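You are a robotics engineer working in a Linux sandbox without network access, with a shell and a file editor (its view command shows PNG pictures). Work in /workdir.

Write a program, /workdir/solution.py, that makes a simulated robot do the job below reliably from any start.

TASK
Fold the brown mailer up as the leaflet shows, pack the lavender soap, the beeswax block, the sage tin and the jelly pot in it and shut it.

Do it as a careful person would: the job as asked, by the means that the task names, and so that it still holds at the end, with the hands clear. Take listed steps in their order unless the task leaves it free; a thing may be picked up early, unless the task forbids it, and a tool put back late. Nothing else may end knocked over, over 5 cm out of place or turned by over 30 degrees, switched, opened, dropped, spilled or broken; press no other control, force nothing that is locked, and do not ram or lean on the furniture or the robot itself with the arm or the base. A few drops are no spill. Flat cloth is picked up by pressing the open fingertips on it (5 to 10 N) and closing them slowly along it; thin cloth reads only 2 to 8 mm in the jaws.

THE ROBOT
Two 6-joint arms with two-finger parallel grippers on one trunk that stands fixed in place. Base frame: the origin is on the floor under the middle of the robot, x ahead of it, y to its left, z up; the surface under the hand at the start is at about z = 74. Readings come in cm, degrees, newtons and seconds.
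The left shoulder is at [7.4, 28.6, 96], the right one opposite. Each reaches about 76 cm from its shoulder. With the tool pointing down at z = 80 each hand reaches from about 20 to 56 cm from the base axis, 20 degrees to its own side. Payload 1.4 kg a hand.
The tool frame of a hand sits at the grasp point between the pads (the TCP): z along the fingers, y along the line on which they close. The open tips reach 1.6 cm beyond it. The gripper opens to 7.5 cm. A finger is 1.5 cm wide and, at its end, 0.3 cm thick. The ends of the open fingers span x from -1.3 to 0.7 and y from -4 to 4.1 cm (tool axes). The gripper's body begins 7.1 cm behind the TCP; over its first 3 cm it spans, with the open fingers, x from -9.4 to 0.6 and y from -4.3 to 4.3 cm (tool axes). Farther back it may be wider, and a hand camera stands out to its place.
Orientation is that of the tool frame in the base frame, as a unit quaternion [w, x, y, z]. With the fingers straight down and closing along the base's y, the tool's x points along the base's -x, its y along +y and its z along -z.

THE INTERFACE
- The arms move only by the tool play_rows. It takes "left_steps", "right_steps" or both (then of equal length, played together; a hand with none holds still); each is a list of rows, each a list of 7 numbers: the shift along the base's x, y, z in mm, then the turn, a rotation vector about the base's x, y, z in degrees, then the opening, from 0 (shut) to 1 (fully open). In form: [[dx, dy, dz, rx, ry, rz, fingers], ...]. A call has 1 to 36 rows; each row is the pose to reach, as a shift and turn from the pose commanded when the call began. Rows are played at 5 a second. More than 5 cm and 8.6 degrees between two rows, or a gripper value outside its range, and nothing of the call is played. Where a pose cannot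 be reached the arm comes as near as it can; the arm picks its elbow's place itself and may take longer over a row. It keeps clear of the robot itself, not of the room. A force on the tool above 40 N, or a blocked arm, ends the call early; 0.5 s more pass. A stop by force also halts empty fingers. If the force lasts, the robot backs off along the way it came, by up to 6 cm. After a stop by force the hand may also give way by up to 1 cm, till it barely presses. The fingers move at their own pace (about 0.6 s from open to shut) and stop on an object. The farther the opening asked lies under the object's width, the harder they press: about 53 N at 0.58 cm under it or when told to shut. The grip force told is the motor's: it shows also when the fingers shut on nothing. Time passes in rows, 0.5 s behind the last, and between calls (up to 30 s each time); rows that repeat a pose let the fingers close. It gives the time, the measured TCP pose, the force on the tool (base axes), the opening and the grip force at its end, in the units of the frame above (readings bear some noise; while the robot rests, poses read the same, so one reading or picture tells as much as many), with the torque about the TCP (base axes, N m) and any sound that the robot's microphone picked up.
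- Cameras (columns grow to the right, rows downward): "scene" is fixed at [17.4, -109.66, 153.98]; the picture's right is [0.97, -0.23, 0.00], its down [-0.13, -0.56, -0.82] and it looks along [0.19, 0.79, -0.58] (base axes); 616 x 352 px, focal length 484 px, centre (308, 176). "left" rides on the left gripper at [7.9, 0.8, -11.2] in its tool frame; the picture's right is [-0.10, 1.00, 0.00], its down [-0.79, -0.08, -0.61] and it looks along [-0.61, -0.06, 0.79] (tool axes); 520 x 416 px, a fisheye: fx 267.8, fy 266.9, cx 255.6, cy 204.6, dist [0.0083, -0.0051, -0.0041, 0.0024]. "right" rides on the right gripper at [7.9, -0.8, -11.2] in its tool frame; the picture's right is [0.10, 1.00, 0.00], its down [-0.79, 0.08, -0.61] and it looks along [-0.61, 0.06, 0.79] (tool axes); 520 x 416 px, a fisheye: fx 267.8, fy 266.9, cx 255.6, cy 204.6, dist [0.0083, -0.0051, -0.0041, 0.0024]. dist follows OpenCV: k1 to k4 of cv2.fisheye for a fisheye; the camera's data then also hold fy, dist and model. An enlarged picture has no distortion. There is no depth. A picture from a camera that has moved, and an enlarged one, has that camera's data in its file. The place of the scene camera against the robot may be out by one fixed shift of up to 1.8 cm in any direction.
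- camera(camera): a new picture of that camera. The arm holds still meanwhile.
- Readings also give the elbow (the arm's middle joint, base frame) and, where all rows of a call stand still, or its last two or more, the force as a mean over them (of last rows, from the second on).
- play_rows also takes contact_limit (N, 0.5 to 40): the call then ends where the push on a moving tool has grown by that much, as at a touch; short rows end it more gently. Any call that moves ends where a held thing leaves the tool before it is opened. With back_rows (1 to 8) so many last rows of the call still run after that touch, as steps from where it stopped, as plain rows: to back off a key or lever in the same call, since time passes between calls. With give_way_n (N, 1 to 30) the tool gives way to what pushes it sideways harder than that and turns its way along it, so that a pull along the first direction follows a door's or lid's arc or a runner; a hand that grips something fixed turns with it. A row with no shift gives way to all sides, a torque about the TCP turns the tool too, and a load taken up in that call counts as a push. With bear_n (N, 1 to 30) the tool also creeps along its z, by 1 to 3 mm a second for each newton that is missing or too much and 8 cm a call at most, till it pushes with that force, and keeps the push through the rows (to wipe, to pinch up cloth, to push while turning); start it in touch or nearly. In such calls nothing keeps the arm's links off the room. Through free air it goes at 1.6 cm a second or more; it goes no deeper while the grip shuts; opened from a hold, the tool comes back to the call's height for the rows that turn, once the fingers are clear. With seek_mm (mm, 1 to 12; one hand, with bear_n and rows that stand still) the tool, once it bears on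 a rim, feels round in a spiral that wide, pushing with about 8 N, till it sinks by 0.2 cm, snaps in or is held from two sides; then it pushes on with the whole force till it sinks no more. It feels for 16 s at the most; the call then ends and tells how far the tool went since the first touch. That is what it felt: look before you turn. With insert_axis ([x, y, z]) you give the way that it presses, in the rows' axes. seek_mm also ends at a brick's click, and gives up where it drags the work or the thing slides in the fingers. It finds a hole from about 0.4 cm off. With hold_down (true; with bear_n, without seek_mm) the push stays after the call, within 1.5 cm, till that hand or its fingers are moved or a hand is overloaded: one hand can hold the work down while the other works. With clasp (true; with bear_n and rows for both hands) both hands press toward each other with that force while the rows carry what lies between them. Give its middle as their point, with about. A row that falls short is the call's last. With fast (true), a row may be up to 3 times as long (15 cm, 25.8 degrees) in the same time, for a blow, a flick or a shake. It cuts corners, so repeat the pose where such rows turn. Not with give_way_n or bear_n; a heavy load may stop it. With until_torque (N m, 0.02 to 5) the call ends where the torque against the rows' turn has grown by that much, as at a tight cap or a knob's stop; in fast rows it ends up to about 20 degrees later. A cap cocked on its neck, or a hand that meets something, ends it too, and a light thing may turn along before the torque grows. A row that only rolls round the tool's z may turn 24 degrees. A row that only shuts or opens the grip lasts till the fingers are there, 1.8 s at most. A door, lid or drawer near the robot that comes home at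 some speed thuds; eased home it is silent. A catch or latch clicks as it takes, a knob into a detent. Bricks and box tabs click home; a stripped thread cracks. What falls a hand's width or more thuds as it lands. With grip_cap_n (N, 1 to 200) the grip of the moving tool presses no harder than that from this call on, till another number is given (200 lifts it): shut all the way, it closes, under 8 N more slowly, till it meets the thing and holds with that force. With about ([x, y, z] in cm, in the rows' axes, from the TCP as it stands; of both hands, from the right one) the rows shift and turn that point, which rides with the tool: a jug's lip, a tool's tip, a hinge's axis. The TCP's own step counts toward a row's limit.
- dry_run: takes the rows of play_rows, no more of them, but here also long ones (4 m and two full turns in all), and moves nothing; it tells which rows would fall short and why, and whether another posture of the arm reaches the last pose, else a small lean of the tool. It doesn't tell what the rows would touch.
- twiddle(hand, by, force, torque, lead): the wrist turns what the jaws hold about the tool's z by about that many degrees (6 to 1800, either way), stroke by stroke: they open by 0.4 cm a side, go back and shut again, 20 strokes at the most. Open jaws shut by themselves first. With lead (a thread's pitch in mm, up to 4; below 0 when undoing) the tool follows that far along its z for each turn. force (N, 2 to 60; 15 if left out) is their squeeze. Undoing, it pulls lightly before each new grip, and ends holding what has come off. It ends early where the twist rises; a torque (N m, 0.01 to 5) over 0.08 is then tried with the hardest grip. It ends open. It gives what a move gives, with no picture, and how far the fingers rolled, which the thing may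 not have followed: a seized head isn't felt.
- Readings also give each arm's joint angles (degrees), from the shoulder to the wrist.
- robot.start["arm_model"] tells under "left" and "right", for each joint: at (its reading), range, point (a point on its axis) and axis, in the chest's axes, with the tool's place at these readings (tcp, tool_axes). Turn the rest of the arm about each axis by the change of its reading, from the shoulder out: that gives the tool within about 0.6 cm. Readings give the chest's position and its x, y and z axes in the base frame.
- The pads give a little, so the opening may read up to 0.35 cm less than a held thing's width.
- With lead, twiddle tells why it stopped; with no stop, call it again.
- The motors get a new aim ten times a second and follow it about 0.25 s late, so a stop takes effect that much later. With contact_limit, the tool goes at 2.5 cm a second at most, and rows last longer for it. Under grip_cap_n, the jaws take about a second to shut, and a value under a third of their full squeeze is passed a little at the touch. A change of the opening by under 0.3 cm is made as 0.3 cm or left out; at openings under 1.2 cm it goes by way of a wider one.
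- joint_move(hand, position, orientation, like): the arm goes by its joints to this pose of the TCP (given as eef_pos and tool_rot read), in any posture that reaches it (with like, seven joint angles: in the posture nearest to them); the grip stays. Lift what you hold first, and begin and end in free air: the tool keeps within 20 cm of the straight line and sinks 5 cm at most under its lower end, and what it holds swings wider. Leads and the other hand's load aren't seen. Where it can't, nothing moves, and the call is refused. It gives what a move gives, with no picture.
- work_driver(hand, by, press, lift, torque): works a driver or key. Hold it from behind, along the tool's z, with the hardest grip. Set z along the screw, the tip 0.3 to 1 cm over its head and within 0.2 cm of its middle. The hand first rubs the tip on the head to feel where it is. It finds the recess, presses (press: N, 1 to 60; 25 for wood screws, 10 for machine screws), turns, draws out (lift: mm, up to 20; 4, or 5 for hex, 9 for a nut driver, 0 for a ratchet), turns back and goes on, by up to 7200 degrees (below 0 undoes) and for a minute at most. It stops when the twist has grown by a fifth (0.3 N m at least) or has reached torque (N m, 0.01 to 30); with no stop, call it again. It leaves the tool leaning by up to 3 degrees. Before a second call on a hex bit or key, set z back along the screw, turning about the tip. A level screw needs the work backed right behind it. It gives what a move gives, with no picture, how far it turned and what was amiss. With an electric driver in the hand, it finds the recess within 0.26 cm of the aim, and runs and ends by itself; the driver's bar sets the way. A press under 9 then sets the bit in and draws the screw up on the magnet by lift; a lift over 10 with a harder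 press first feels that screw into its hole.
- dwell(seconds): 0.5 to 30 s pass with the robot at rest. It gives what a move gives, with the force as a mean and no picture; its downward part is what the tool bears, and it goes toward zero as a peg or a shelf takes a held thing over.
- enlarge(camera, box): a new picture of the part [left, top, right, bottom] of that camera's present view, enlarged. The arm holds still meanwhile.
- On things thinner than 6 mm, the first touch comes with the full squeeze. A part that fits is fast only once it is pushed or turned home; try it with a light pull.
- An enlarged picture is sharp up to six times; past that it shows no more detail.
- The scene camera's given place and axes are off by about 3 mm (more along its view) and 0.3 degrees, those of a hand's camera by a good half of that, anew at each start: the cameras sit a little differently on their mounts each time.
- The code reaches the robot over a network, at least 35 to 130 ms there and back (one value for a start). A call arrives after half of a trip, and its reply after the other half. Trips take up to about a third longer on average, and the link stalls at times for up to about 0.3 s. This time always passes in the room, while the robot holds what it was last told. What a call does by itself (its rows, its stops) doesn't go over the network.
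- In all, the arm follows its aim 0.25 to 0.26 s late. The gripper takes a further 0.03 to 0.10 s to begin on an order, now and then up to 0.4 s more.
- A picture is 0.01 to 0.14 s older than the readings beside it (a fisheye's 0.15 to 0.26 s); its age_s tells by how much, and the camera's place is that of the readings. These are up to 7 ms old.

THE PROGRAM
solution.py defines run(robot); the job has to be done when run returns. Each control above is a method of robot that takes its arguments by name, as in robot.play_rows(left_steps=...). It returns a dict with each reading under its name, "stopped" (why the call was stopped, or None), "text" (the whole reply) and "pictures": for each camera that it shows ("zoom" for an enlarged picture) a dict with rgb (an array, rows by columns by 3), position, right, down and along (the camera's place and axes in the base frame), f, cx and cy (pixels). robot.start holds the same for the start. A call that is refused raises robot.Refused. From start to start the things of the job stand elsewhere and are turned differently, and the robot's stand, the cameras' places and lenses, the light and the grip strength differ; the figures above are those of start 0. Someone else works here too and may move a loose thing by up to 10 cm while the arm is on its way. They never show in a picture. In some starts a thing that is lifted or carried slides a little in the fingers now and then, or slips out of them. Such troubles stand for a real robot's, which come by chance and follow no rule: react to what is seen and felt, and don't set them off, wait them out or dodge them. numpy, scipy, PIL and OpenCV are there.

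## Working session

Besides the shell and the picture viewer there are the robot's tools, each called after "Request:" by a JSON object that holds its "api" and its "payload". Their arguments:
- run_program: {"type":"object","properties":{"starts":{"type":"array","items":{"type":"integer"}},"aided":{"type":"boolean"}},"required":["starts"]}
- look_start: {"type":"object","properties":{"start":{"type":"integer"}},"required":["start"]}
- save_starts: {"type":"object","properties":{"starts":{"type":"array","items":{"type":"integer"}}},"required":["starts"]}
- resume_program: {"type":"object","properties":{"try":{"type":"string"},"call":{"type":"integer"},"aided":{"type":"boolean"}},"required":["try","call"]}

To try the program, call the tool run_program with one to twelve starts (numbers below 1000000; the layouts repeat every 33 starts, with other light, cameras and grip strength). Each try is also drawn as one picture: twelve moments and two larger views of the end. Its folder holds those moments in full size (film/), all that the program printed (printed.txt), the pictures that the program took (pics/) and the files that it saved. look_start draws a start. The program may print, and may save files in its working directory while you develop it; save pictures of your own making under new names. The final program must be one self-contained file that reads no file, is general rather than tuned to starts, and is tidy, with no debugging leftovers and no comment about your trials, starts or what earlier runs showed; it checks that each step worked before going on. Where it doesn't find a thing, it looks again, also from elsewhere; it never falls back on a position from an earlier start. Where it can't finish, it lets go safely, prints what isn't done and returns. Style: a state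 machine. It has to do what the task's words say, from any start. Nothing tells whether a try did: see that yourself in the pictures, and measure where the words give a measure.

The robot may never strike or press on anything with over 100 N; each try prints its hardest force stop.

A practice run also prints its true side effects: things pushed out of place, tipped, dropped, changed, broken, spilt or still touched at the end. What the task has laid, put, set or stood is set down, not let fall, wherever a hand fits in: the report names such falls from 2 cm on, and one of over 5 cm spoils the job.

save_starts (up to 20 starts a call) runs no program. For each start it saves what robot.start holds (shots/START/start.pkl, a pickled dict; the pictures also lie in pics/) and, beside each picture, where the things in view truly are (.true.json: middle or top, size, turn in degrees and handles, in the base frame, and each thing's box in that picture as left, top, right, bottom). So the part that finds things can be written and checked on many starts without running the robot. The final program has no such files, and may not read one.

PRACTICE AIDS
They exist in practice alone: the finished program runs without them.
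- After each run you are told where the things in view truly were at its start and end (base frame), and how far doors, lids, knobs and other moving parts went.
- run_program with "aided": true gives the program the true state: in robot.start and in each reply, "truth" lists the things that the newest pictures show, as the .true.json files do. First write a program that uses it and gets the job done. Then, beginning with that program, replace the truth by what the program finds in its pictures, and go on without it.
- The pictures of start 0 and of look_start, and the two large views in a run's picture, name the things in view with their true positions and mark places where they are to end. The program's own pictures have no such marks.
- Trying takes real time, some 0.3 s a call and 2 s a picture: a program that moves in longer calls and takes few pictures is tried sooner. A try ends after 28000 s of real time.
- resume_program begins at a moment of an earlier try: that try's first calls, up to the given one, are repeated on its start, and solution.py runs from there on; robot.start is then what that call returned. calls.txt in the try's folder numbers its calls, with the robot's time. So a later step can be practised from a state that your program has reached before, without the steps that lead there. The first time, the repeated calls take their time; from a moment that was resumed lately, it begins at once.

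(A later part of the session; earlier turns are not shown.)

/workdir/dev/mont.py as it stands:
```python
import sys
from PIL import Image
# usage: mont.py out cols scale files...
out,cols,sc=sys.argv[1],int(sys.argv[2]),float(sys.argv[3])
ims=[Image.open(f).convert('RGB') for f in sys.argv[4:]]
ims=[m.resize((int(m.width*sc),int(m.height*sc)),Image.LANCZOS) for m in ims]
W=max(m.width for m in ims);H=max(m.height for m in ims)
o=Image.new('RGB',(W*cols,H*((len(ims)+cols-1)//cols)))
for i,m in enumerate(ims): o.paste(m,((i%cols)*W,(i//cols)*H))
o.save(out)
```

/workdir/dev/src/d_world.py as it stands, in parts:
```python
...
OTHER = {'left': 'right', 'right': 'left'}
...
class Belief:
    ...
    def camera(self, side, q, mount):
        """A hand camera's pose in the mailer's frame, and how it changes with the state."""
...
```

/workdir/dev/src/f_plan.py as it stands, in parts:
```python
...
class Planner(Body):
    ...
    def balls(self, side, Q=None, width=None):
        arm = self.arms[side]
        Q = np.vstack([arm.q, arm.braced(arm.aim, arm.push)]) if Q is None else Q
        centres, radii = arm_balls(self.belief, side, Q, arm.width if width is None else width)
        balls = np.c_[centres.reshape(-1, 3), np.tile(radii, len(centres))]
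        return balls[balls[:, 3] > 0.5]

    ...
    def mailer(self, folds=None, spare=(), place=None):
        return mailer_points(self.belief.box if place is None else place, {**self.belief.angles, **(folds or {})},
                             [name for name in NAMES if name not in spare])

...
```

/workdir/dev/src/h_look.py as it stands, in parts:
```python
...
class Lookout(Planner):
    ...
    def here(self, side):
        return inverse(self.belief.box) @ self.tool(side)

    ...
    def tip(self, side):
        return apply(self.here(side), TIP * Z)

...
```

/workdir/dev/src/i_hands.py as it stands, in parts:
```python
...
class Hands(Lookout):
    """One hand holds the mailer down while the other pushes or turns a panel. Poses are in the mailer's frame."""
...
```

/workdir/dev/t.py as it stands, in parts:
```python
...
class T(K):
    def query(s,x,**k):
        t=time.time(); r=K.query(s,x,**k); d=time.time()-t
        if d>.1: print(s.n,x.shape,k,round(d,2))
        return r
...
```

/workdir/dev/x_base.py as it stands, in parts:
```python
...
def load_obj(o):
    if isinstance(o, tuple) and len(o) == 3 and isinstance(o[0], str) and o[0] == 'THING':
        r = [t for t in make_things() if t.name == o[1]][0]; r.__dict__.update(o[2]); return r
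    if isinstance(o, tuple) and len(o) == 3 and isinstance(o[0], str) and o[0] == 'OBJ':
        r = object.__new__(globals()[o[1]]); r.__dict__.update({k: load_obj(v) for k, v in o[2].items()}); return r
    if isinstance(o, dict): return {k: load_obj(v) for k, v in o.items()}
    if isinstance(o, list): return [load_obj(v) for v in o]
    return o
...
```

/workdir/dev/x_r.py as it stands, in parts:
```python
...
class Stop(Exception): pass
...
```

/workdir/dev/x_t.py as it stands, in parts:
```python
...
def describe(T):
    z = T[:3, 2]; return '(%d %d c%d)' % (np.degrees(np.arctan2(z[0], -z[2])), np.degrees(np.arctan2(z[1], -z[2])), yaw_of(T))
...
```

```bash
cd /workdir/dev; cat x_t.py x_r.py; cat b.sh s.sh pics.sh; cat build.py
```

```text
import inspect, time
def describe(T):
    z = T[:3, 2]; return '(%d %d c%d)' % (np.degrees(np.arctan2(z[0], -z[2])), np.degrees(np.arctan2(z[1], -z[2])), yaw_of(T))
SEEN = {}
def changes(b):
    m, a = truth_of(b.robot.last); out = []
    if m:
        p = (*m['centre'][:2], m['yaw'] + 90, m['tilt'])
        if np.abs(np.subtract(p, SEEN.get('box', (0,) * 4)) * (1, 1, .2, .2)).max() > .25: SEEN['box'] = p; out.append('BOX %.1f %.1f %d t%d' % p)
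    for k, v in a.items():
        if abs(v - SEEN.get(k, 0)) > 1.9: SEEN[k] = v; out.append('%s %d' % (k, round(v)))
    for t in b.robot.last.get('truth', []):
        if not t['name'].startswith('brown') and 'centre' in t:
            p = (*t['centre'], t.get('tilt', 0))
            if np.abs(np.subtract(p, SEEN.get(t['name'], (0,) * 4)) * (1, 1, 1, .1)).max() > .3:
                SEEN[t['name']] = p; out.append('%s %s t%d' % (t['name'].split()[1].upper(), apply(inverse(b.belief.box), t['centre']), p[3]))
    snd = [l[:90] for l in b.robot.last['text'].split('\n') if re.search('sound|heard|reach|would|click', l)]
    return ' '.join(out + snd + ([str(b.robot.last['stopped'])[:90]] if b.robot.last['stopped'] else []))
def caller():
    return '<'.join('%s' % f.function for f in inspect.stack(0)[2:7] if f.function not in ('go', 'shove', 'move', 'w', 'bring', 'prepare', 'approach', '<lambda>', 'watch'))[:22]
def traced(cls, name, after):
    f = getattr(cls, name)
    def w(self, *a, **k):
        t = time.process_time(); r = f(self, *a, **k); after(self, r, time.process_time() - t, *a); return r
    setattr(cls, name, w)
def _move(b, r, t, paths):
    Bi = inverse(b.belief.box); s = ''
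    for h in paths:
        if h == getattr(b, 'holder', None) and len(paths) > 1: continue
        p = apply(Bi @ b.tool(h), TIP * Z); s += ' %s%s lag%s F%s w%.1f' % (h[0], p, apply(Bi @ b.aimed(h), TIP * Z) - p, np.round(b.arms[h].force).astype(int), b.arms[h].width)
    say('#%d' % b.robot.n, caller() + re.sub(r' +', ' ', s).replace('[ ', '[').replace(' ]', ']'), '|', changes(b))
def _follow(b, r, t, side, *a):
    c = changes(b)
    if c or not r: say('#%d' % b.robot.n, 'TRAVEL', side, r, c)
def _plan(b, c, t, side, *a):
  if not re.search('plan_setting|overlook|prying', '<'.join(f.function for f in inspect.stack(0)[2:7])): say('   plan', caller(), side[0], '%.1f' % c.cost, '%.0fs' % t, describe(c.ways[0].T), describe(c.ways[-1].T), apply(c.ways[0].T, TIP * Z))
def _route(b, r, t, side, *a):
    if r is None or t > 8: say('   route', side, r is not None, '%.0fs' % t)
traced(Body, 'move', _move); traced(Body, 'follow', _follow); traced(Planner, 'plan_rigid', _plan); traced(Planner, 'plan_supple', _plan); traced(Planner, 'route', _route)
def sync(b, spread=1.5):
    m, a = truth_of(b.robot.last)
    for k, v in a.items(): b.belief.expect(k, v, spread if abs(v) > 1 else .2)
def truth_box(b):
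    m, a = truth_of(b.robot.last)
    if m:
        b.belief.box = flat_pose(m['centre'][0], m['centre'][1], m['yaw'] + 90)
        for i, s in ((36, .15), (37, .15), (41, .008)): b.belief.reset(i, s)
    sync(b)
def truth_things(b):
    for t in b.robot.last.get('truth', []):
        for g in b.things:
            if g.name == t['name']: g.pose = flat_pose(*t['centre'][:2], t['yaw'], t['centre'][2] - g.size[2] / 2)
import traceback
SHORT = lambda k: k.replace('frontear', 'fe').replace('backear', 'be').replace('outer', 'o').replace('inner', 'i').replace('wing', 'w').replace('top', 't')
TRUE, TOLD = {}, {}
_add = Log.add
def add(s, name, kw, r):
    _add(s, name, kw, r)
    for t in r.get('truth', []): TRUE[t['name']] = t
Log.add = add
def summary(b):
    m, a = truth_of({'truth': list(TRUE.values())}); out = []; B = b.belief
    if m:
        p = (*m['centre'][:2], wrap(m['yaw'] + 90), m['tilt'])
        if np.abs(np.subtract(p, TOLD.get('box', (0,) * 4)) * (1, 1, .3, .3)).max() > .8: TOLD['box'] = p; out.append('BOX %.1f %.1f %d' % p[:3] + (' t%d' % p[3]) * (p[3] > 1))
        e = np.r_[B.box[:2, 3] - p[:2], wrap(yaw_of(B.box) - p[2])]
        if np.abs(e * (1, 1, .4)).max() > 1.5: out.append('boxerr%s' % e)
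    for k, v in B.angles.items():
        t = a.get(k, v)
        if abs(t - TOLD.get(k, 0)) > 4 or abs(t - v) > 5: TOLD[k] = t; out.append('%s %d' % (SHORT(k), round(t)) + ('(b%d)' % round(v)) * int(abs(t - v) > 3))
    for g in b.things:
        t = TRUE.get(g.name); k = g.name.split()[1]
        if t and g.pose is not None:
            e = np.r_[g.pose[:2, 3] - t['centre'][:2], 0 if g.round else wrap(yaw_of(g.pose) - t['yaw'], 180) / 10]; p = (*t['centre'], t['tilt'] / 10, *e)
            if np.abs(np.subtract(p, TOLD.setdefault(k, (*p[:4], 0, 0, 0)))).max() > 2:
                TOLD[k] = p; c = apply(inverse(flat_pose(*m['centre'][:2], m['yaw'] + 90)), t['centre']) if m else np.zeros(3) + 99
                out.append('%s %s' % (k.upper(), 'in%s' % c if abs(c[:2]).max() < 10 else np.array(t['centre'])) + (' t%d' % t['tilt']) * (t['tilt'] > 2) + (' err%s' % e) * int(np.abs(e).max() > 1.5))
    return re.sub(r' +', ' ', ' '.join(out)).replace('[ ', '[').replace(' ]', ']')
DID = []
def noted(name):
    f = getattr(Job, name)
    def w(self, *a, **k):
        DID.append(name + ''.join(':' + (x[0] if x in SIDES else SHORT(x)) for x in a[:1] if isinstance(x, str))); r = f(self, *a, **k)
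        if isinstance(r, bool): DID[-1] += '=%d' % r
        return r
    setattr(Job, name, w)
for _n in 'flick_ear pry bend haul scoop_front raise_flap roll press_home turn_wing turn_tuck shut_lid'.split(): noted(_n)
class Stop(Exception): pass
STOP = globals().get('STOP')
def staged(name):
    f = getattr(Job, name)
    def w(self):
        if name != 'recover':
            self.state = name; save_state(self, str(self.robot.n))
            if name == STOP: raise Stop()
        n = self.robot.n; DID.clear()
        try: r = f(self)
        except Exception as e:
            brief('#%d %s' % (n, name), *DID, '!! #%d' % self.robot.n, type(e).__name__[:3], str(e)[:110], '@', '<'.join([x.name for x in traceback.extract_tb(e.__traceback__) if x.name != 'w'][:0:-1]), '|', summary(self)); raise
        if self.robot.n > n: brief('#%d %s' % (n, name), *DID, '|', summary(self))
        return r
    setattr(Job, name, w)
for _n in list(TRIES) + ['recover']: staged(_n)
def run(robot):
    t = time.time()
    if 'STATE' in globals():
        b = resume(robot, Job); first = b.state; b.survey = lambda: first
        for x in b.robot.last.get('truth', []): TRUE[x['name']] = x
        summary(b)
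    else: b = Job(Log(robot))
    try: b.work()
    except Stop: pass
    brief('END #%d cpu %.0f real %.0f' % (b.robot.n, time.process_time(), time.time() - t))
#!/bin/bash
# brief of the newest (or given) run: b.sh [run] [tail]
n=${1:-$(ls /workdir/runs | sed 's/_.*//' | sort -n | tail -1)}
for d in $(ls -d /workdir/runs/${n}_* | sort -V); do echo "== ${d##*/}"; cat $d/brief.txt 2>/dev/null | tail -n ${2:-60} | cut -c1-260; grep -A12 Traceback $d/printed.txt | tail -n 6; done
#!/bin/bash
# detailed trace: s.sh run start from to
awk -v a=$3 -v b=$4 '{ if (match($0,/#[0-9]+/)) n=substr($0,RSTART+1,RLENGTH-1)+0; if (n>=a && n<=b && $1!="STATE") print }' /workdir/runs/$(printf %03d $((10#$1)))_start$2/say.txt | cut -c1-${5:-200} | head -70
#!/bin/bash
# montage of pictures of the newest run: pics.sh pattern cols scale [tail n]
n=$(ls /workdir/runs | sed 's/_.*//' | sort -n | tail -1)
cd /workdir/dev; python3 mont.py m.png ${2:-3} ${3:-1} $(ls /workdir/runs/${n}_*/pics/*${1}*.png | sort -V | tail -n ${4:-12})
import sys,glob
def text(extra=()):
    return ''.join(open(f).read() for f in sorted(glob.glob('/workdir/dev/src/*.py')))+''.join('\n\n'+open(f).read() for f in extra)
if __name__=='__main__':
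    import base64,zlib
    args=[a for a in sys.argv[1:] if ':' not in a and '=' not in a]; t=text(['/workdir/dev/x_base.py']+['/workdir/dev/'+a for a in args] if args else [])
    for a in sys.argv[1:]:
        if ':' in a:
            k,tag=a.split(':'); f=glob.glob('/workdir/runs/%s*/state_%s.pkl'%(k,tag))[0]
            import pickle; print(f, 'call', pickle.load(open(f,'rb'))[1])
            t+='\nSTATE=%r\n'%base64.b64encode(zlib.compress(open(f,'rb').read()))
    for a in sys.argv[1:]:
        if '=' in a: t+='\n%s=%r\n'%tuple(a.split('='))
    compile(t,'solution.py','exec')
    open('/workdir/solution.py','w').write(t)
```

```bash
cd /workdir/dev; ./s.sh 74 0 140 178 220 | head -70
```

```text
#141 touch_down<hold r[0.2 -0.1 0.4] lag[0.1 -0. -0.2] F[0 1 4] w0.0 | 
#142 bear_down<hold r[-0.5 -0.2 0.1] lag[0.7 0.1 0.3] F[1 0 24] w0.0 | 
   #147 look l 0.61 [ 40.  -10.7] 18.3 
#148 bend<back_wall l[17.3 10.8 1.5] lag[-0.2 -0.6 -0.1] F[-5 2 1] w0.0 | 
#149 bend l[7.7 11. 8.9] lag[0.7 -0.7 1.2] F[4 2 -2] w0.0 | wingL 17 back 78 lid 3
#151 bend l[15.9 10.1 5.3] lag[0.1 0. -0.1] F[-2 0 2] w0.0 | wingL 7 back 41 lid 1
#152 reach_for<bend l[15.7 17.5 5.] lag[0.3 -0.2 0.8] F[3 0 -1] w0.0 | back 38
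   #153 look l 0.84 [ 40.  -10.3] 17.7 back 38~1(38) backearL 17~6(16) wingL 7~1(6)
   #155 look l 0.85 [ 39.8 -10.6] 17.8 back 37~1(38) backearL 17~6(16)
#156 let_go<hold r[-0.3 -0.2 3.] lag[0. -0. 0.1] F[0 0 -2] w0.0 | 
   #159 look r 0.95 [ 39.7 -10.7] 17.6 backearL 17~6(16)
#160 touch_down<hold r[-1.4 -13.7 1.3] lag[0.3 -0.2 -0.] F[1 0 2] w0.0 | 
#163 touch_down<hold r[-1.2 -13.9 0.6] lag[0.2 -0. -0.3] F[-1 1 4] w0.0 | outerR 0
#164 bear_down<hold r[-1.5 -14.1 0.3] lag[0.2 0.2 0.2] F[-1 0 25] w0.0 | 
   #167 look l 0.78 [ 39.8 -10.7] 17.6 backearL 17~6(16)
#168 bend<crease l[16.2 10.6 5.] lag[-0. -0.1 -0.2] F[-4 0 1] w0.0 | 
#169 bend l[-3.3 10.8 4.1] lag[1. -0.8 1.3] F[1 1 0] w0.0 | backearR -1
#171 bend l[8.7 10.6 10.4] lag[-0.1 -0.1 -0.1] F[-3 0 0] w0.0 | wingL 20 back 45
#172 reach_for<bend l[8.7 17.7 10.4] lag[-0.1 0. 0.5] F[2 0 -2] w0.0 | 
   #173 look l 0.56 [ 39.8 -10.5] 17.5 back 93~7(?) backearL 17~6(15) wingL 7~6(20)
   #176 look l 0.9 [ 39.8 -10.4] 17.7 back 45~1(45) backearL 17~6(15) wingL 16~3(20)
   #178 look l 0.83 [ 39.7 -10.4] 17.3 back 43~1(45) backearL 16~1(15) wingL 16~3(20)
#155 back_wall bend:back | back 45 wL 20(b16)
   plan plan_push<choose<bend l 0.3 0s (-20 -62 c167) (-20 -57 c164) [15.3 18.   6.6]
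#178 back_wall bend:back | 
   plan plan_push<choose<bend l 0.3 0s (-20 -62 c167) (-20 -57 c164) [14.9 18.1  7. ]
```

```bash
cd /workdir/dev; ls old | tr '\n' ' '; grep -n "def wing_way" -A16 x_h.py old/*.py | head -60; grep -n "def lid_way" -A14 x_h.py old/*.py | head -40; cat x_base.py | head -70
```

```text
k1.py k2.py k3.py k4.py k5.py k6.py src_058 src_073 src_074 t1.py t10.py t11.py t12.py t13.py t14.py t15.py t16.py t17.py t18.py t19.py t2.py t20.py t3.py t4.py t5.py t6.py t7.py t8.py t9.py x_e1.py x_e10.py x_e11.py x_e12.py x_e13.py x_e14.py x_e15.py x_e16.py x_e17.py x_e18.py x_e19.py x_e2.py x_e20.py x_e21.py x_e22.py x_e23.py x_e24.py x_e25.py x_e26.py x_e27.py x_e28.py x_e29.py x_e3.py x_e30.py x_e4.py x_e5.py x_e6.py x_e7.py x_e8.py x_e9.py x_h.py:115:def wing_way(s, phi, most, r=11, v=10.5, off=.6, M=35):
x_h.py-116-    p, n = wall_at(1, phi, r, v * s, off); return Way(hand(p, dirn(0, -58 * s), -X), 0, M * max(0, strain(phi, most)) / strain(max(phi, most), most) / r * n)
x_h.py-117-def crush_way(e, s, phi, F, r=5.3, v=3.5, off=.35, du=None):
x_h.py-118-    "closed finger of the hand on side s on the outer face of a wall"
x_h.py-119-    p, n = wall_at(e, phi, r, v * s, off); du = np.interp(phi, [95, 150], [-22, -5]) * e if du is None else du
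x_h.py-120-    return Way(hand(p, dirn(du, -12 * s), heading(100 * s)), 0, F * unit(n - .5 * Z))
x_h.py-121-def crush_back(b, w, o, s, most, steps):
x_h.py-122-    hold_at(b, o, -1, -14.5 * s, s, 28, du=5, dv=32, cam=-170); a = b.belief.angles['back'] - 8
x_h.py-123-    trav(b, w, wing_way(s, a, most, v=17)); b.settle([w]); b.look(w); go(b, {w: wing_way(s, a, most)})
x_h.py-124-    shove(b, w, o, [wing_way(s, p, most) for p in np.linspace(a, 148, 8)[1:]]); tell(b, 'pushed', w, o)
x_h.py-125-    T = here(b, o); go(b, {o: [T, pose(p=[1, -4 * s, 3]) @ T]}, speed=1.2)
x_h.py-126-    b.belief.expect('back', 140, 5)
x_h.py-127-    C = lambda p, F: Way(crush_way(1, -s, p, 0).T, 0, -F * Z)
x_h.py-128-    trav(b, o, Way(up(C(140, 0).T, 2.5), 0)); b.settle([o], .3); tell(b, 'above', o)
x_h.py-129-    for p, F in steps:
x_h.py-130-        go(b, {o: C(p, F)}, speed=.7); tell(b, 'crush %d' % F, o)
x_h.py-131-    zoom(b)
--
x_h.py:135:def wing_way(s, phi, most, r=11, v=10.5, off=.6, M=35):
x_h.py-136-    p, n = wall_at(1, phi, r, v * s, off); return Way(hand(p, dirn(np.interp(phi, [50, 100], [24, 0]), -58 * s), -X), 0, M * max(0, strain(phi, most)) / strain(max(phi, most), most) / r * n)
x_h.py-137-def fold_ear(b, w, o, name, s, e, to=146, h=1.7):
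x_h.py-138-    A = b.belief.angles; W = lambda p, **k: ear_way(A, name, p, s, e, **{'h': h, **k})
x_h.py-139-    trav(b, w, W(-12, r=8.5, h=2.5)); b.settle([w]); b.look(w); A = b.belief.angles
x_h.py-140-    go(b, {w: W(-12)}, speed=1); tell(b, 'behind', w)
x_h.py-141-    shove(b, w, o, [W(p) for p in np.linspace(0, 35, 3)], speed=1); tell(b, 'third', w)
x_h.py-142-    shove(b, w, o, [W(p) for p in np.linspace(35, to / 2, 3)[1:]], speed=1); tell(b, 'half', w)
x_h.py-143-    shove(b, w, o, [W(p) for p in np.linspace(to / 2, to, 5)[1:]], speed=1); b.robot.dwell(seconds=20); tell(b, 'over', w)
x_h.py-144-    shove(b, w, o, [W(p, most=to) for p in np.linspace(to, 62, 5)[1:]], speed=1)
x_h.py-145-    go(b, {w: pose(p=[0, 5 * s, 4]) @ here(b, w)}); b.belief.expect(name, 85, 8); b.belief.nudged(.3, 1); b.look(w); tell(b, 'ear done', w)
x_h.py-146-def ear_way(angles, name, psi, s, e, h=1.7, r=4.5, off=.4, most=0, M=10):
x_h.py-147-    T = panel_poses({**angles, name: psi})[name]; tip = apply(T, [e * (6.15 + h), s * (9.5 + r), -off - np.interp(psi, [0, 30], [.2, 0])])
x_h.py-148-    k = [0, 30, 60, 90, 120, 146]
x_h.py-149-    du, dv, roll = [np.interp(psi, k, v) for v in (((28, 28, 25, 8, -14, -20), (50, 50, 50, 52, 50, 46), (15, 15, 18, 22, 22, 15)) if e < 0 else ((-10, -12, 10, 20, 20, 20), (53, 53, 52, 50, 50, 50), (-30, -30, -30, -15, -15, -15)))]
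x_h.py-150-    return Way(hand(tip, dirn(du, -dv * s), s * Y) @ pose(turn(Z, roll * s)), 0, M / r * max(0, strain(psi, most)) / max(30, strain(max(psi, most), most)) * T[:3, 2])
x_h.py-151-def ear_way(angles, name, psi, s, e, h=1.7, r=4.5, off=.4, most=0, M=10):
x_h.py:181:def lid_way(s, phi, most, r=10, v=8, off=.7, M=35):
x_h.py-182-    p, n = wall_at(1, phi, r, v * s, off); return Way(hand(p, dirn(np.interp(phi, [60, 100], [10, 0]), -58 * s), -X), 0, M * max(0, strain(phi, most)) / strain(max(phi, most), most) / r * n)
x_h.py-183-def nudge_walls(b, w, o, s):
x_h.py-184-    N = lambda p, **k: front_way(p, 150, v=5.5 * s, s=s, **k)
x_h.py-185-    trav(b, w, N(62, off=1.2)); b.settle([w]); go(b, {w: [N(75), N(90), N(96, F=2.5)]}, speed=.8); tell(b, 'front', w)
x_h.py-186-    go(b, {w: [N(80), N(62, off=1.2)]}); truth_box(b)
x_h.py-187-    trav(b, w, lid_way(s, 62, 150, v=17)); b.settle([w]); go(b, {w: lid_way(s, 62, 150)})
x_h.py-188-    go(b, {w: [lid_way(s, p, 150) for p in (75, 90, 100)]}, speed=1); tell(b, 'back', w)
x_h.py-189-    go(b, {w: [lid_way(s, p, 150) for p in (90, 75)] + [lid_way(s, 75, 150, v=18)]}); tell(b, 'back off', w); truth_box(b)
import json, pickle
class Log:
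    """dev wrapper: records every call"""
    def __init__(s, robot):
        s.r = robot; s.start = robot.start; s.Refused = robot.Refused; s.log = []; s.last = robot.start
        s.f = open('log.pkl', 'wb'); s.n = 0; s.add('start', {}, robot.start)
    def add(s, name, kw, r):
        pickle.dump(dict(n=s.n, name=name, kw=kw, r={k: v for k, v in r.items() if k != 'pictures'}), s.f); s.f.flush()
    def __getattr__(s, name):
        def call(**kw):
            r = getattr(s.r, name)(**kw); s.n += 1; s.add(name, kw, r); s.last = r
            return r
        return call

np.set_printoptions(precision=1, suppress=True, linewidth=200)
TN = {'front wall': 'front', 'back wall': 'back', 'lid': 'lid', 'tuck flap': 'tuck'}
for _s, _n in (('L', 'left'), ('R', 'right')):
    TN.update({_n + ' outer wall': 'outer' + _s, _n + ' wall top': 'top' + _s, _n + ' inner wall': 'inner' + _s, _n + ' front ear': 'frontear' + _s, _n + ' back ear': 'backear' + _s, _n + ' lid wing': 'wing' + _s})
def truth_of(r):
    T = {t['name']: t for t in r.get('truth', [])}
    return T.get('brown mailer'), {TN[n[13:]]: t['now'] for n, t in T.items() if n[13:] in TN}
def tell(b, tag, *sides):
    m, a = truth_of(b.robot.last)
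    s = ' '.join('%s %s>%s F%s w%.1f' % (h[0], apply(inverse(b.belief.box) @ b.tool(h), [0, 0, TIP]), apply(inverse(b.belief.box) @ b.aimed(h), [0, 0, TIP]), np.round(b.arms[h].force), b.arms[h].width) for h in sides)
    snd = [l for l in b.robot.last['text'].split('\n') if 'sound' in l or 'heard' in l]
    say('#%d' % b.robot.n, tag, s, '|', m and '%s %d %d' % (m['centre'], m['yaw'] + 90, m['tilt']), {k: round(v, 1) if abs(v) < 10 else round(v) for k, v in a.items() if abs(v) > 2}, b.robot.last['stopped'] or '', *snd)
def zoom(b, point=None, size=45):
    c = b.scene
    p = (b.belief.box[:3, 3] + [0, 0, 4] if point is None else apply(b.belief.box, point)) - c['position']; z = p @ c['along']
    u = c['cx'] + c['f'] * (p @ c['right']) / z; v = c['cy'] + c['f'] * (p @ c['down']) / z; w = max(52, c['f'] * size / z / 2)
    return b.robot.enlarge(camera='scene', box=[int(max(0, u - w)), int(max(0, v - w * .57)), int(min(616, u + w)), int(min(352, v + w * .57))])
def dev_start(robot):
    b = Body(Log(robot)); b.scene = {k: v for k, v in robot.start['pictures']['scene'].items() if k != 'rgb'}; m, _ = truth_of(robot.start)
    b.belief.box = flat_pose(m['centre'][0], m['centre'][1], m['yaw'] + 90)
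    for i, s in ((36, .5), (37, .5), (41, .01)): b.belief.reset(i, s)
    return b
def dump_obj(o):
    if isinstance(o, Thing): return ('THING', o.name, {k: v for k, v in o.__dict__.items() if k not in ('tint', 'edges', 'tinted', 'shell')})
    if isinstance(o, View): return ('OBJ', 'View', {k: v for k, v in o.__dict__.items() if k in ('height', 'width', 'f', 'centre', 'dist', 'read_pose')})
    if isinstance(o, (Belief, Chain, Arm)): return ('OBJ', type(o).__name__, {k: dump_obj(v) for k, v in o.__dict__.items()})
    if isinstance(o, dict): return {k: dump_obj(v) for k, v in o.items()}
    if isinstance(o, list): return [dump_obj(v) for v in o]
    return o
def load_obj(o):
    if isinstance(o, tuple) and len(o) == 3 and isinstance(o[0], str) and o[0] == 'THING':
        r = [t for t in make_things() if t.name == o[1]][0]; r.__dict__.update(o[2]); return r
    if isinstance(o, tuple) and len(o) == 3 and isinstance(o[0], str) and o[0] == 'OBJ':
        r = object.__new__(globals()[o[1]]); r.__dict__.update({k: load_obj(v) for k, v in o[2].items()}); return r
    if isinstance(o, dict): return {k: load_obj(v) for k, v in o.items()}
    if isinstance(o, list): return [load_obj(v) for v in o]
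    return o
def save_state(b, tag):
    d = {k: dump_obj(v) for k, v in b.__dict__.items() if k not in ('robot', 'reply', 'overview', 'survey')}
    pickle.dump((d, b.robot.n, {k: v for k, v in b.robot.last.items() if k != 'pictures'}), open('state_%s.pkl' % tag, 'wb'))
    say('STATE', tag, 'at call', b.robot.n)
def resume(robot, cls=None):
    import base64, zlib
    d, n, last = pickle.loads(zlib.decompress(base64.b64decode(STATE)))
    b = object.__new__(cls or Body); b.__dict__.update({k: load_obj(v) for k, v in d.items()}); b.robot = Log(robot); b.robot.n = n; b.robot.last = last; b.reply = last; b.overview = [None]
    for a in b.arms.values(): a.adrift = getattr(a, 'adrift', True)
    return b
def say(*a):
    with open('say.txt', 'a') as f: print(*a, file=f)

def brief(*a):
    say(*a)
    with open('brief.txt', 'a') as f: print(*a, file=f)
_digest = Body.digest
def dev_digest(self, shot):
    prior = self.belief; share = _digest(self, shot)
```

```bash
cd /workdir/runs; ls 074_start0 | head -40 | tr '\n' ' '; ls 074_start0/film; cd ../dev; ./b.sh 74 40 | cut -c1-200
```

```text
brief.txt calls.txt film film.png log.pkl pics printed.txt say.txt shot_10.pkl shot_100.pkl shot_110.pkl shot_115.pkl shot_119.pkl shot_12.pkl shot_132.pkl shot_134.pkl shot_137.pkl shot_14.pkl shot_147.pkl shot_153.pkl shot_155.pkl shot_159.pkl shot_167.pkl shot_173.pkl shot_176.pkl shot_178.pkl shot_181.pkl shot_187.pkl shot_189.pkl shot_191.pkl shot_194.pkl shot_20.pkl shot_200.pkl shot_202.pkl shot_204.pkl shot_206.pkl shot_212.pkl shot_215.pkl shot_217.pkl shot_222.pkl 00_0s.png
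01_28s.png
02_64s.png
03_88s.png
04_113s.png
05_170s.png
06_212s.png
07_320s.png
08_424s.png
09_542s.png
10_843s.png
11_942s.pngls: cannot access '/workdir/runs/74_*': No such file or directory
```

```bash
cd /workdir/dev; sed -i 's#^n=${1:-$(ls /workdir/runs | sed .s/_.\*//. | sort -n | tail -1)}#n=${1:-$(ls /workdir/runs | sed "s/_.*//" | sort -n | tail -1)}; n=$(printf %03d $((10\#$n)))#' b.sh; cat b.sh | head -3; ./b.sh 74 40 | cut -c1-170 | head -50; python3 mont.py m.png 2 1 ../runs/074_start0/film/0[6789]*.png; sed -n 70,90p x_base.py
```

```text
#!/bin/bash
# brief of the newest (or given) run: b.sh [run] [tail]
n=${1:-$(ls /workdir/runs | sed "s/_.*//" | sort -n | tail -1)}; n=$(printf %03d $((10#$n)))
== 074_start0
#0 survey | BOX 39.7 -10.4 18
#14 clear | SOAP [43.7 -38.9 75.2]
#33 clear | POT [32. -35.7 75.9]
#55 clear | TIN [44.8 32.9 75.2]
#79 back_wall flick_ear:l | beL 14
#97 back_wall pry:l | back 21 wL -2(b-7)
#134 back_wall bend:back | back 38 wL 6
#155 back_wall bend:back | back 45 wL 20(b16)
#178 back_wall bend:back | 
#191 back_wall bend:back | 
#204 back_wall bend:back | 
#217 back_wall bend:back | 
#232 back_wall bend:back | 
#245 back_wall bend:back | 
#260 back_wall bend:back | beL 15(b10)
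#275 back_wall bend:back | beL 15(b8)
#291 back_wall bend:back | 
#307 back_wall bend:back | 
END #330 cpu 75 real 1203
== 074_start4
#0 survey | BOX 36.3 2.7 -29
#15 clear | TIN [41.6 32.6 75.2]
#35 clear | SOAP [53.4 -30.7 75.2]
#56 back_wall flick_ear:r | 
#73 back_wall flick_ear:r | beR 21
#86 back_wall pry:r | back 21
#120 back_wall bend:back | back 39 wR 5
#141 back_wall bend:back | beR 21(b16) wR 20
#163 back_wall bend:back !! #163 Tro the hands find no room @ choose<prepare<bend<crease | beR 21(b16)
#163 recover | 
#174 back_wall bend:back !! #174 Tro the hands find no room @ choose<prepare<bend<crease | 
#174 recover | 
#184 back_wall bend:back !! #184 Tro the hands find no room @ choose<prepare<bend<crease | 
#184 recover | 
#194 back_wall bend:back !! #194 Tro the hands find no room @ choose<prepare<bend<crease | 
#194 recover | 
#204 back_wall bend:back !! #204 Tro the hands find no room @ choose<prepare<bend<crease | 
#204 recover | 
#214 back_wall bend:back !! #214 Tro the hands find no room @ choose<prepare<bend<crease | 
#214 recover | 
#224 back_wall bend:back !! #224 Tro the hands find no room @ choose<prepare<bend<crease | 
#224 recover | 
#234 back_wall bend:back !! #234 Tro the hands find no room @ choose<prepare<bend<crease | 
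#234 recover | 
#244 back_wall bend:back !! #244 Tro the hands find no room @ choose<prepare<bend<crease | 
END #250 cpu 37 real 522
    prior = self.belief; share = _digest(self, shot)
    m, a = truth_of(self.robot.last); B = self.belief
    say('   #%d look %s %s' % (self.robot.n, shot['side'][0], share and round(share, 2)), B.box[:2, 3], '%.1f' % yaw_of(B.box), ' '.join('%s %.0f~%.0f(%s)' % (k, v, B.doubts[k], '%.0f' % a[k] if k in a else '?') for k, v in B.angles.items() if prior.doubts[k] > 2.6 or abs(v - a.get(k, v)) > 5))
    return share
Body.digest = dev_digest

_shoot = Body.shoot
def dev_shoot(self, side):
    import inspect
    shot = _shoot(self, side); pic = dict(self.robot.last['pictures'][side]); pic['rgb'] = cv2.imencode('.png', pic['rgb'])[1]
    pickle.dump(dict(belief=dump_obj(self.belief), shot={k: v for k, v in shot.items() if k != 'view'}, pic=pic, truth=self.robot.last.get('truth', []), things=dump_obj(getattr(self, 'things', [])),
                     by=[f.function for f in inspect.stack(0)[1:8]], tag=getattr(self, 'tag', '')), open('shot_%d.pkl' % self.robot.n, 'wb'))
    return shot
Body.shoot = dev_shoot
```

View /workdir/dev/m.png

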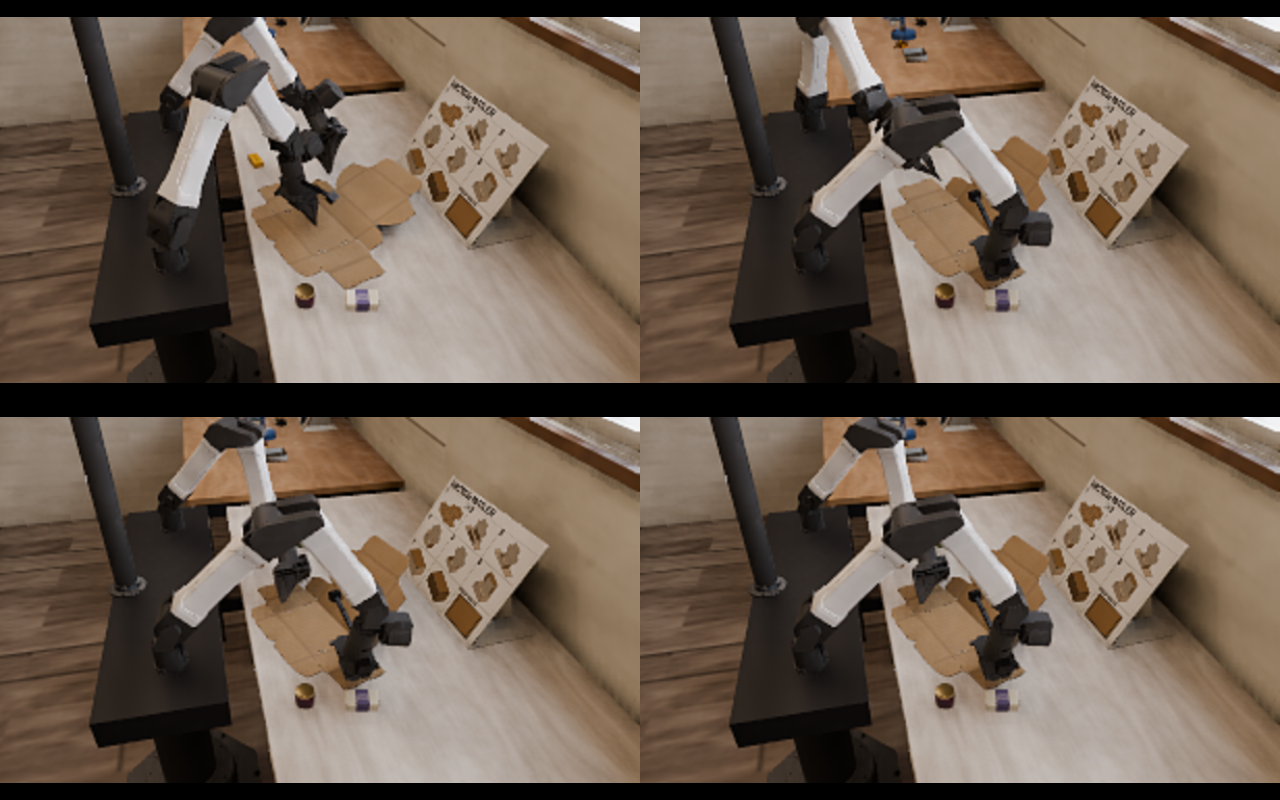

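```bash
cd /workdir/dev; cat >> x_t.py <<'EOF'
_shove = Hands.shove
def dev_shove(self, side, path, speed=1.0):
    slow = globals().get('SLOW')
    if not slow: return _shove(self, side, path, speed)
    for way in path:
        _shove(self, side, [way], speed)
        if 'h' in slow: self.robot.camera(camera=side)
        if 'o' in slow: self.robot.camera(camera=OTHER[side])
        if 'LAST' in globals() and self.robot.n > int(LAST): raise Stop()
Hands.shove = dev_shove
EOF
sed -i "s/'<lambda>', 'watch'))/'<lambda>', 'watch', 'dev_shove'))/" x_t.py
python3 build.py x_t.py x_r.py 074_start0:155 SLOW=h LAST=184
```

```text
/workdir/runs/074_start0/state_155.pkl call 155
```

Request:
{"api": "resume_program", "payload": {"try": "074_start0", "call": 155, "aided": true}}

```text
start 0: the program ran to its end; ended at 277 s after 30 calls; force stops 0; side effects: gift box right dust is still touched; gift box left dust is still touched; gift box right side is still touched; picture: runs/075_start0/film.png
truly, at the start (base frame, cm): brown mailer middle [39.7, -10.4, 74.1], turned -72.0 degrees; lavender soap middle [47.9, -37.4, 75.2], turned 47.0 degrees; brown mailer inside top [40.1, -10.3, 74.3], turned -72.0 degrees; beeswax block middle [28.8, 24.1, 75.0], turned 102.0 degrees; sage tin middle [47.7, 27.4, 75.2], turned 30.0 degrees; jelly pot middle [33.1, -30.0, 75.9], turned -141.0 degrees; brown mailer right front ear middle [34.7, -24.9, 74.1], turned to -0.0 degrees (shut 90.0, open 0.0); brown mailer front wall middle [30.9, -13.2, 74.1], turned to 0.0 degrees (shut 90.0, open 0.0); brown mailer left front ear middle [27.3, -1.5, 74.1], turned to -0.0 degrees (shut 90.0, open 0.0); brown mailer left inner wall middle [33.7, 8.5, 74.1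], turned to 0.0 degrees (shut 90.0, open 0.0); brown mailer left wall top middle [34.7, 5.3, 74.1], turned to 0.0 degrees (shut 90.0, open 0.0); brown mailer right outer wall middle [43.6, -22.8, 74.1], turned to 0.0 degrees (shut 90.0, open 0.0); brown mailer left outer wall middle [35.8, 2.0, 74.1], turned to 0.0 degrees (shut 90.0, open 0.0); brown mailer right wall top middle [44.7, -26.2, 74.1], turned to 0.0 degrees (shut 90.0, open 0.0); brown mailer right inner wall middle [45.7, -29.4, 74.1], turned to 0.0 degrees (shut 90.0, open 0.0); brown mailer right back ear middle [52.1, -19.3, 74.1], turned to 0.0 degrees (shut 90.0, open 0.0)
truly, at the end (base frame, cm): brown mailer middle [39.6, -10.8, 74.3], turned -72.0 degrees; lavender soap middle [43.7, -38.9, 75.2], turned -13.0 degrees; brown mailer inside top [40.0, -10.6, 74.5], turned -72.0 degrees; jelly pot middle [32.0, -35.7, 75.9], turned -153.0 degrees; brown mailer right outer wall middle [43.6, -23.1, 74.1], turned to 0.9 degrees (shut 90.0, open 0.0); brown mailer left lid wing middle [37.4, -0.2, 85.8], turned to 23.1 degrees (shut 90.0, open 0.0); brown mailer right wall top middle [44.7, -26.4, 74.1], turned to 0.4 degrees (shut 90.0, open 0.0); brown mailer right inner wall middle [45.7, -29.7, 74.2], turned to 0.1 degrees (shut 90.0, open 0.0); brown mailer left back ear middle [40.1, 2.1, 77.1], turned to 15.4 degrees (shut 90.0, open 0.0); brown mailer right back ear middle [48.4, -20.8, 77.0], turned to -0.9 degrees (shut 90.0, open 0.0); brown mailer right front ear middle [34.6, -25.2, 74.2], turned to 1.3 degrees (shut 90.0, open 0.0); brown mailer left outer wall middle [35.6, 1.6, 74.3], turned to -3.6 degrees (shut 90.0, open 0.0); brown mailer right lid wing middle [44.9, -20.8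, 85.8], turned to 1.3 degrees (shut 90.0, open 0.0); brown mailer left wall top middle [34.5, 4.9, 74.2], turned to 1.8 degrees (shut 90.0, open 0.0); brown mailer lid middle [41.6, -10.3, 85.9], turned to 2.6 degrees (shut 90.0, open 0.0); brown mailer left inner wall middle [33.4, 8.2, 74.2], turned to 0.9 degrees (shut 90.0, open 0.0)
truly, parts that move: brown mailer right front ear turns from 90 (shut) to 0 (open) degrees: -0 at the start, -0 to 2.4 on the way, 1.3 at the end; brown mailer front wall turns from 90 (shut) to 0 (open) degrees: 0 at the start, 0 to 0 on the way, 0 at the end; brown mailer left front ear turns from 90 (shut) to 0 (open) degrees: -0 at the start, -0 to -0 on the way, 0 at the end; brown mailer left inner wall turns from 90 (shut) to 0 (open) degrees: 0 at the start, 0 to 0.9 on the way, 0.9 at the end; brown mailer left wall top turns from 90 (shut) to 0 (open) degrees: 0 at the start, 0 to 1.8 on the way, 1.8 at the end; brown mailer right outer wall turns from 90 (shut) to 0 (open) degrees: 0 at the start, 0 to 2.5 on the way, 0.9 at the end; brown mailer left outer wall turns from 90 (shut) to 0 (open) degrees: 0 at the start, -3.6 to 0 on the way, -3.6 at the end; brown mailer right wall top turns from 90 (shut) to 0 (open) degrees: 0 at the start, 0 to 0.4 on the way, 0.4 at the end
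```

```bash
cd /workdir/dev; ./s.sh 75 0 167 190 200; ./pics.sh left 4 0.7 8
```

```text
   #168 look l 0.81 [ 39.8 -10.7] 17.6 backearL 17~6(16)
#169 bend<crease l[16.1 10.6 5.1] lag[0.1 -0.1 -0.3] F[-4 1 2] w0.0 | 
#170 bend l[14.5 10.8 4.7] lag[0.4 -0.5 1.5] F[3 -1 -2] w0.0 | 
#172 bend l[13.4 10.5 7.3] lag[0.1 -0.2 0.5] F[3 1 -2] w0.0 | BOX 39.7 -10.7 18 t2 outerR 2 frontearR 2 back 44
#174 bend l[11.1 10.5 8.7] lag[0.6 -0.2 0.3] F[4 1 -3] w0.0 | wingL 11 back 58
#176 bend l[8.9 10.5 9.5] lag[0.9 -0.2 0.3] F[4 1 -2] w0.0 | back 73
#178 bend l[7.1 10.5 9.8] lag[0.7 -0.2 0.4] F[4 0 -2] w0.0 | lid 2
#180 bend l[4.9 10.6 9.8] lag[0.9 -0.3 0.4] F[5 1 -2] w0.0 | BOX 39.7 -10.7 18 t0 outerR 0
#182 bend l[3.1 10.4 9.7] lag[0.6 -0.2 0.4] F[3 1 -1] w0.0 | outerL -3
#184 bend l[2.5 10.3 9.2] lag[-0.6 -0.3 0.4] F[5 2 0] w0.0 | wingL 23
END #185 cpu 2 real 52
```

View /workdir/dev/m.png

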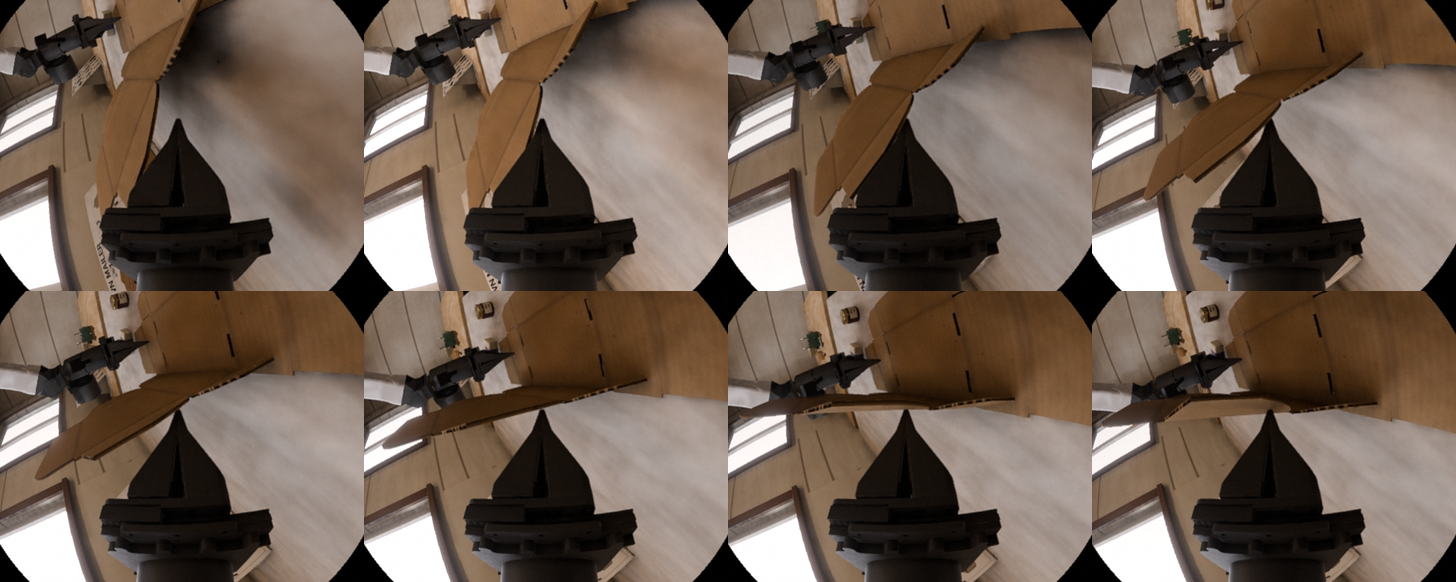

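```bash
cd /workdir/dev; cat off.py; cat o4.py; cat ed.py
```

```text
from lib import *
import base64,zlib,time
for f in ('x_base.py','x_t.py'): exec(open(f).read())
np.set_printoptions(precision=1,suppress=True,linewidth=200)
VERBOSE=[False]
def say(*a):
    if VERBOSE[0]: print(*a)
def offline(k,tag,cls=None):
    d,n,last=pickle.load(open(rundir(k)+'/state_%s.pkl'%tag,'rb')); b=object.__new__(cls or Hands); b.__dict__.update({k: load_obj(v) for k, v in d.items()})
    if not hasattr(b,'cloud'): b.cloud=np.array([[200.,0,0]]); b.holder=None; b.most=dict.fromkeys(NAMES,0.); b.keep=.66
    return b
def explain(b,c,**kw):
    for st,i in zip(c.stations,c.picks):
        Q,room=b.belief.postures(c.side,b.belief.box@st.poses[i:i+1]); C,r=arm_balls(b.belief,c.side,Q,st.grip); need=room_needed(st.grip,len(r))
        f=np.minimum(cKDTree(b.mailer(st.folds,st.spare)).query(C[0])[0]-.14,C[0,:,2]-TABLE)-r; k=np.argmin(np.where(need>0,f/np.maximum(need,.01),99))
        print('    ',{a:round(x) for a,x in st.folds.items()},describe(st.poses[i]),'q',Q[0].round().astype(int),'room %d'%room[0],'free %.1f/%.1f at'%(f[k],need[k]),apply(inverse(b.belief.box),C[0,k]),'cost %.1f'%b.awkwardness(c.side,st,**kw)[i])
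def table(b,c,labels,**kw):
    C=np.array([b.awkwardness(c.side,st,**kw) for st in c.stations]).T
    R=np.array([b.belief.postures(c.side,b.belief.box@st.poses)[1] for st in c.stations]).T
    for l,row,r in zip(labels,C,R):
        if np.isfinite(row).sum()>=len(row)//2-1: print(l,' '.join('%5.1f'%x if np.isfinite(x) else ('  j%2d'%min(-q,99) if q<=3 else '  hit') for x,q in zip(row,r)))
class Fake:
    def __init__(s,i): s.start=load_start(i); s.n=0; s.last=s.start
def fresh(i,cls=None):
    b=(cls or Hands)(Fake(i)); T=start_truth(i); b.belief.box=true_box(T); b.things=make_things()
    for g in b.things:
        t=T.get(g.name)
        if t: g.pose=flat_pose(*t['centre'][:2],t['yaw'])
    return b
from off import *
import sys
def say(*a): pass
def free(b): 
    for g in b.things: g.pose=None
    b.far_end=b.mailer()[:,0].max(); b.mind()
for i in map(int,sys.argv[1:]) if sys.argv[1:] else range(33):
    b=fresh(i,Folder); free(b); B=b.belief.box; out='%2d (%.0f %3.0f %4.0f)'%(i,B[0,3],B[1,3],yaw_of(B))
    for side in SIDES:
        s=SIGN[side]; S=SUFFIX[side]; b.belief.expect('back',0,.2); b.most['back']=0; r=[]
        def both(c,spots,f):
            r.append('%.1f/%.1f'%(min(c.cost,9.9),min(b.plan_hold(c,spots,f).cost,9.9)) if c.cost<AWKWARD else '   -   ')
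        c=b.plan_flick(side,['backear'+S],(8.9,15.2),[([8], 4, 3.5, 0), ([25], 3.6, 2.3, 0), ([50], 2.6, 0.9, 0)]); both(c,FLOOR_SPOTS,28); r.append('a%d'%(c.picks[0]//2%4))
        c=b.plan_pry(side); both(c,[(u, -v * s, CARD) for u in (8.5, 10) for v in (11, 12.5)],18); both(c,FLOOR_SPOTS,28)
        if c.cost<AWKWARD:
          for first,to,most,holds in ((16,80,38,FLOOR_SPOTS),(36,130,70,flap_spots(OTHER[side]))):
            b.belief.expect('back',first,1); b.most['back']=most
            both(b.plan_push(Touch(side,'wing'+S,(16.5,10.3*s),holds,True),'back',stages(first,to,24),1.9),holds,28)
        out+=' | '+side[0]+' '+' '.join(r)
    b.belief.expect('back',65,1); places = [blend(B, BENCH, s) for s in (0.33, 0.67, 1)]
    out+=' | carry '+' '.join('%.1f'%min(9.9,b.plan_twist(side, 'wing' + SUFFIX[side], (19.8, 12.4 * SIGN[side]), SIGN[side] * np.arange(200, 280, 10), [{}] * 3, places).cost) for side in SIDES)
    print(out,flush=True)
def sub(p,*pairs):
    p=p if '/' in p else '/workdir/dev/src/'+p
    s=open(p).read()
    for a,b in pairs:
        assert s.count(a)>=1,(p,a)
        s=s.replace(a,b)
    open(p,'w').write(s)
def between(p,a,b,new):
    "replace from the start of a up to (not including) b; b None = to the end"
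    p=p if '/' in p else '/workdir/dev/src/'+p
    s=open(p).read(); assert s.count(a)==1,(p,a,s.count(a)); i=s.index(a); j=len(s) if b is None else s.index(b,i+1)
    open(p,'w').write(s[:i]+new+s[j:])
```

```bash
cd /workdir/dev; sed -n 1,40p lib.py | cut -c1-170 | grep -n "def rundir" -A3; cat > o6.py <<'EOF'
from off import *
def load(run,tag):
    d,n,last=pickle.load(open('/workdir/runs/%s/state_%s.pkl'%(run,tag),'rb')); b=object.__new__(Job); b.__dict__.update({k: load_obj(v) for k, v in d.items()}); return b
for run,tag in (('074_start0',178),('074_start4',163)):
    b=load(run,tag); h=b.holder; B=b.balls(h,b.arms[h].q[None]); print(run,h,describe(b.here(h)),b.tip(h))
    print([ (a,round((cKDTree(b.mailer({'back':a})).query(B[:,:3])[0]-B[:,3]).min(),1)) for a in range(60,150,8)])
EOF
python3 o6.py
```

```text
38:def rundir(k): return glob.glob('/workdir/runs/%03d_*'%k)[0]
39-def rp(r,h):
40-    q=r[h+'_tool_rot']; return pose(Rot.from_quat([*q[1:],q[0]]).as_matrix(),r[h+'_eef_pos'])
074_start0 right (0 18 c79) [ -1.5 -14.4   0.3]
[(60, np.float64(2.4)), (68, np.float64(2.4)), (76, np.float64(2.4)), (84, np.float64(2.4)), (92, np.float64(2.4)), (100, np.float64(1.2)), (108, np.float64(-1.0)), (116, np.float64(-1.1)), (124, np.float64(1.1)), (132, np.float64(2.4)), (140, np.float64(1.9)), (148, np.float64(1.7))]
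074_start4 left (0 -19 c-79) [-1.5 14.1  0.1]
[(60, np.float64(2.3)), (68, np.float64(2.3)), (76, np.float64(2.3)), (84, np.float64(2.3)), (92, np.float64(2.3)), (100, np.float64(1.4)), (108, np.float64(-0.8)), (116, np.float64(-1.4)), (124, np.float64(0.8)), (132, np.float64(2.3)), (140, np.float64(1.8)), (148, np.float64(1.6))]
```

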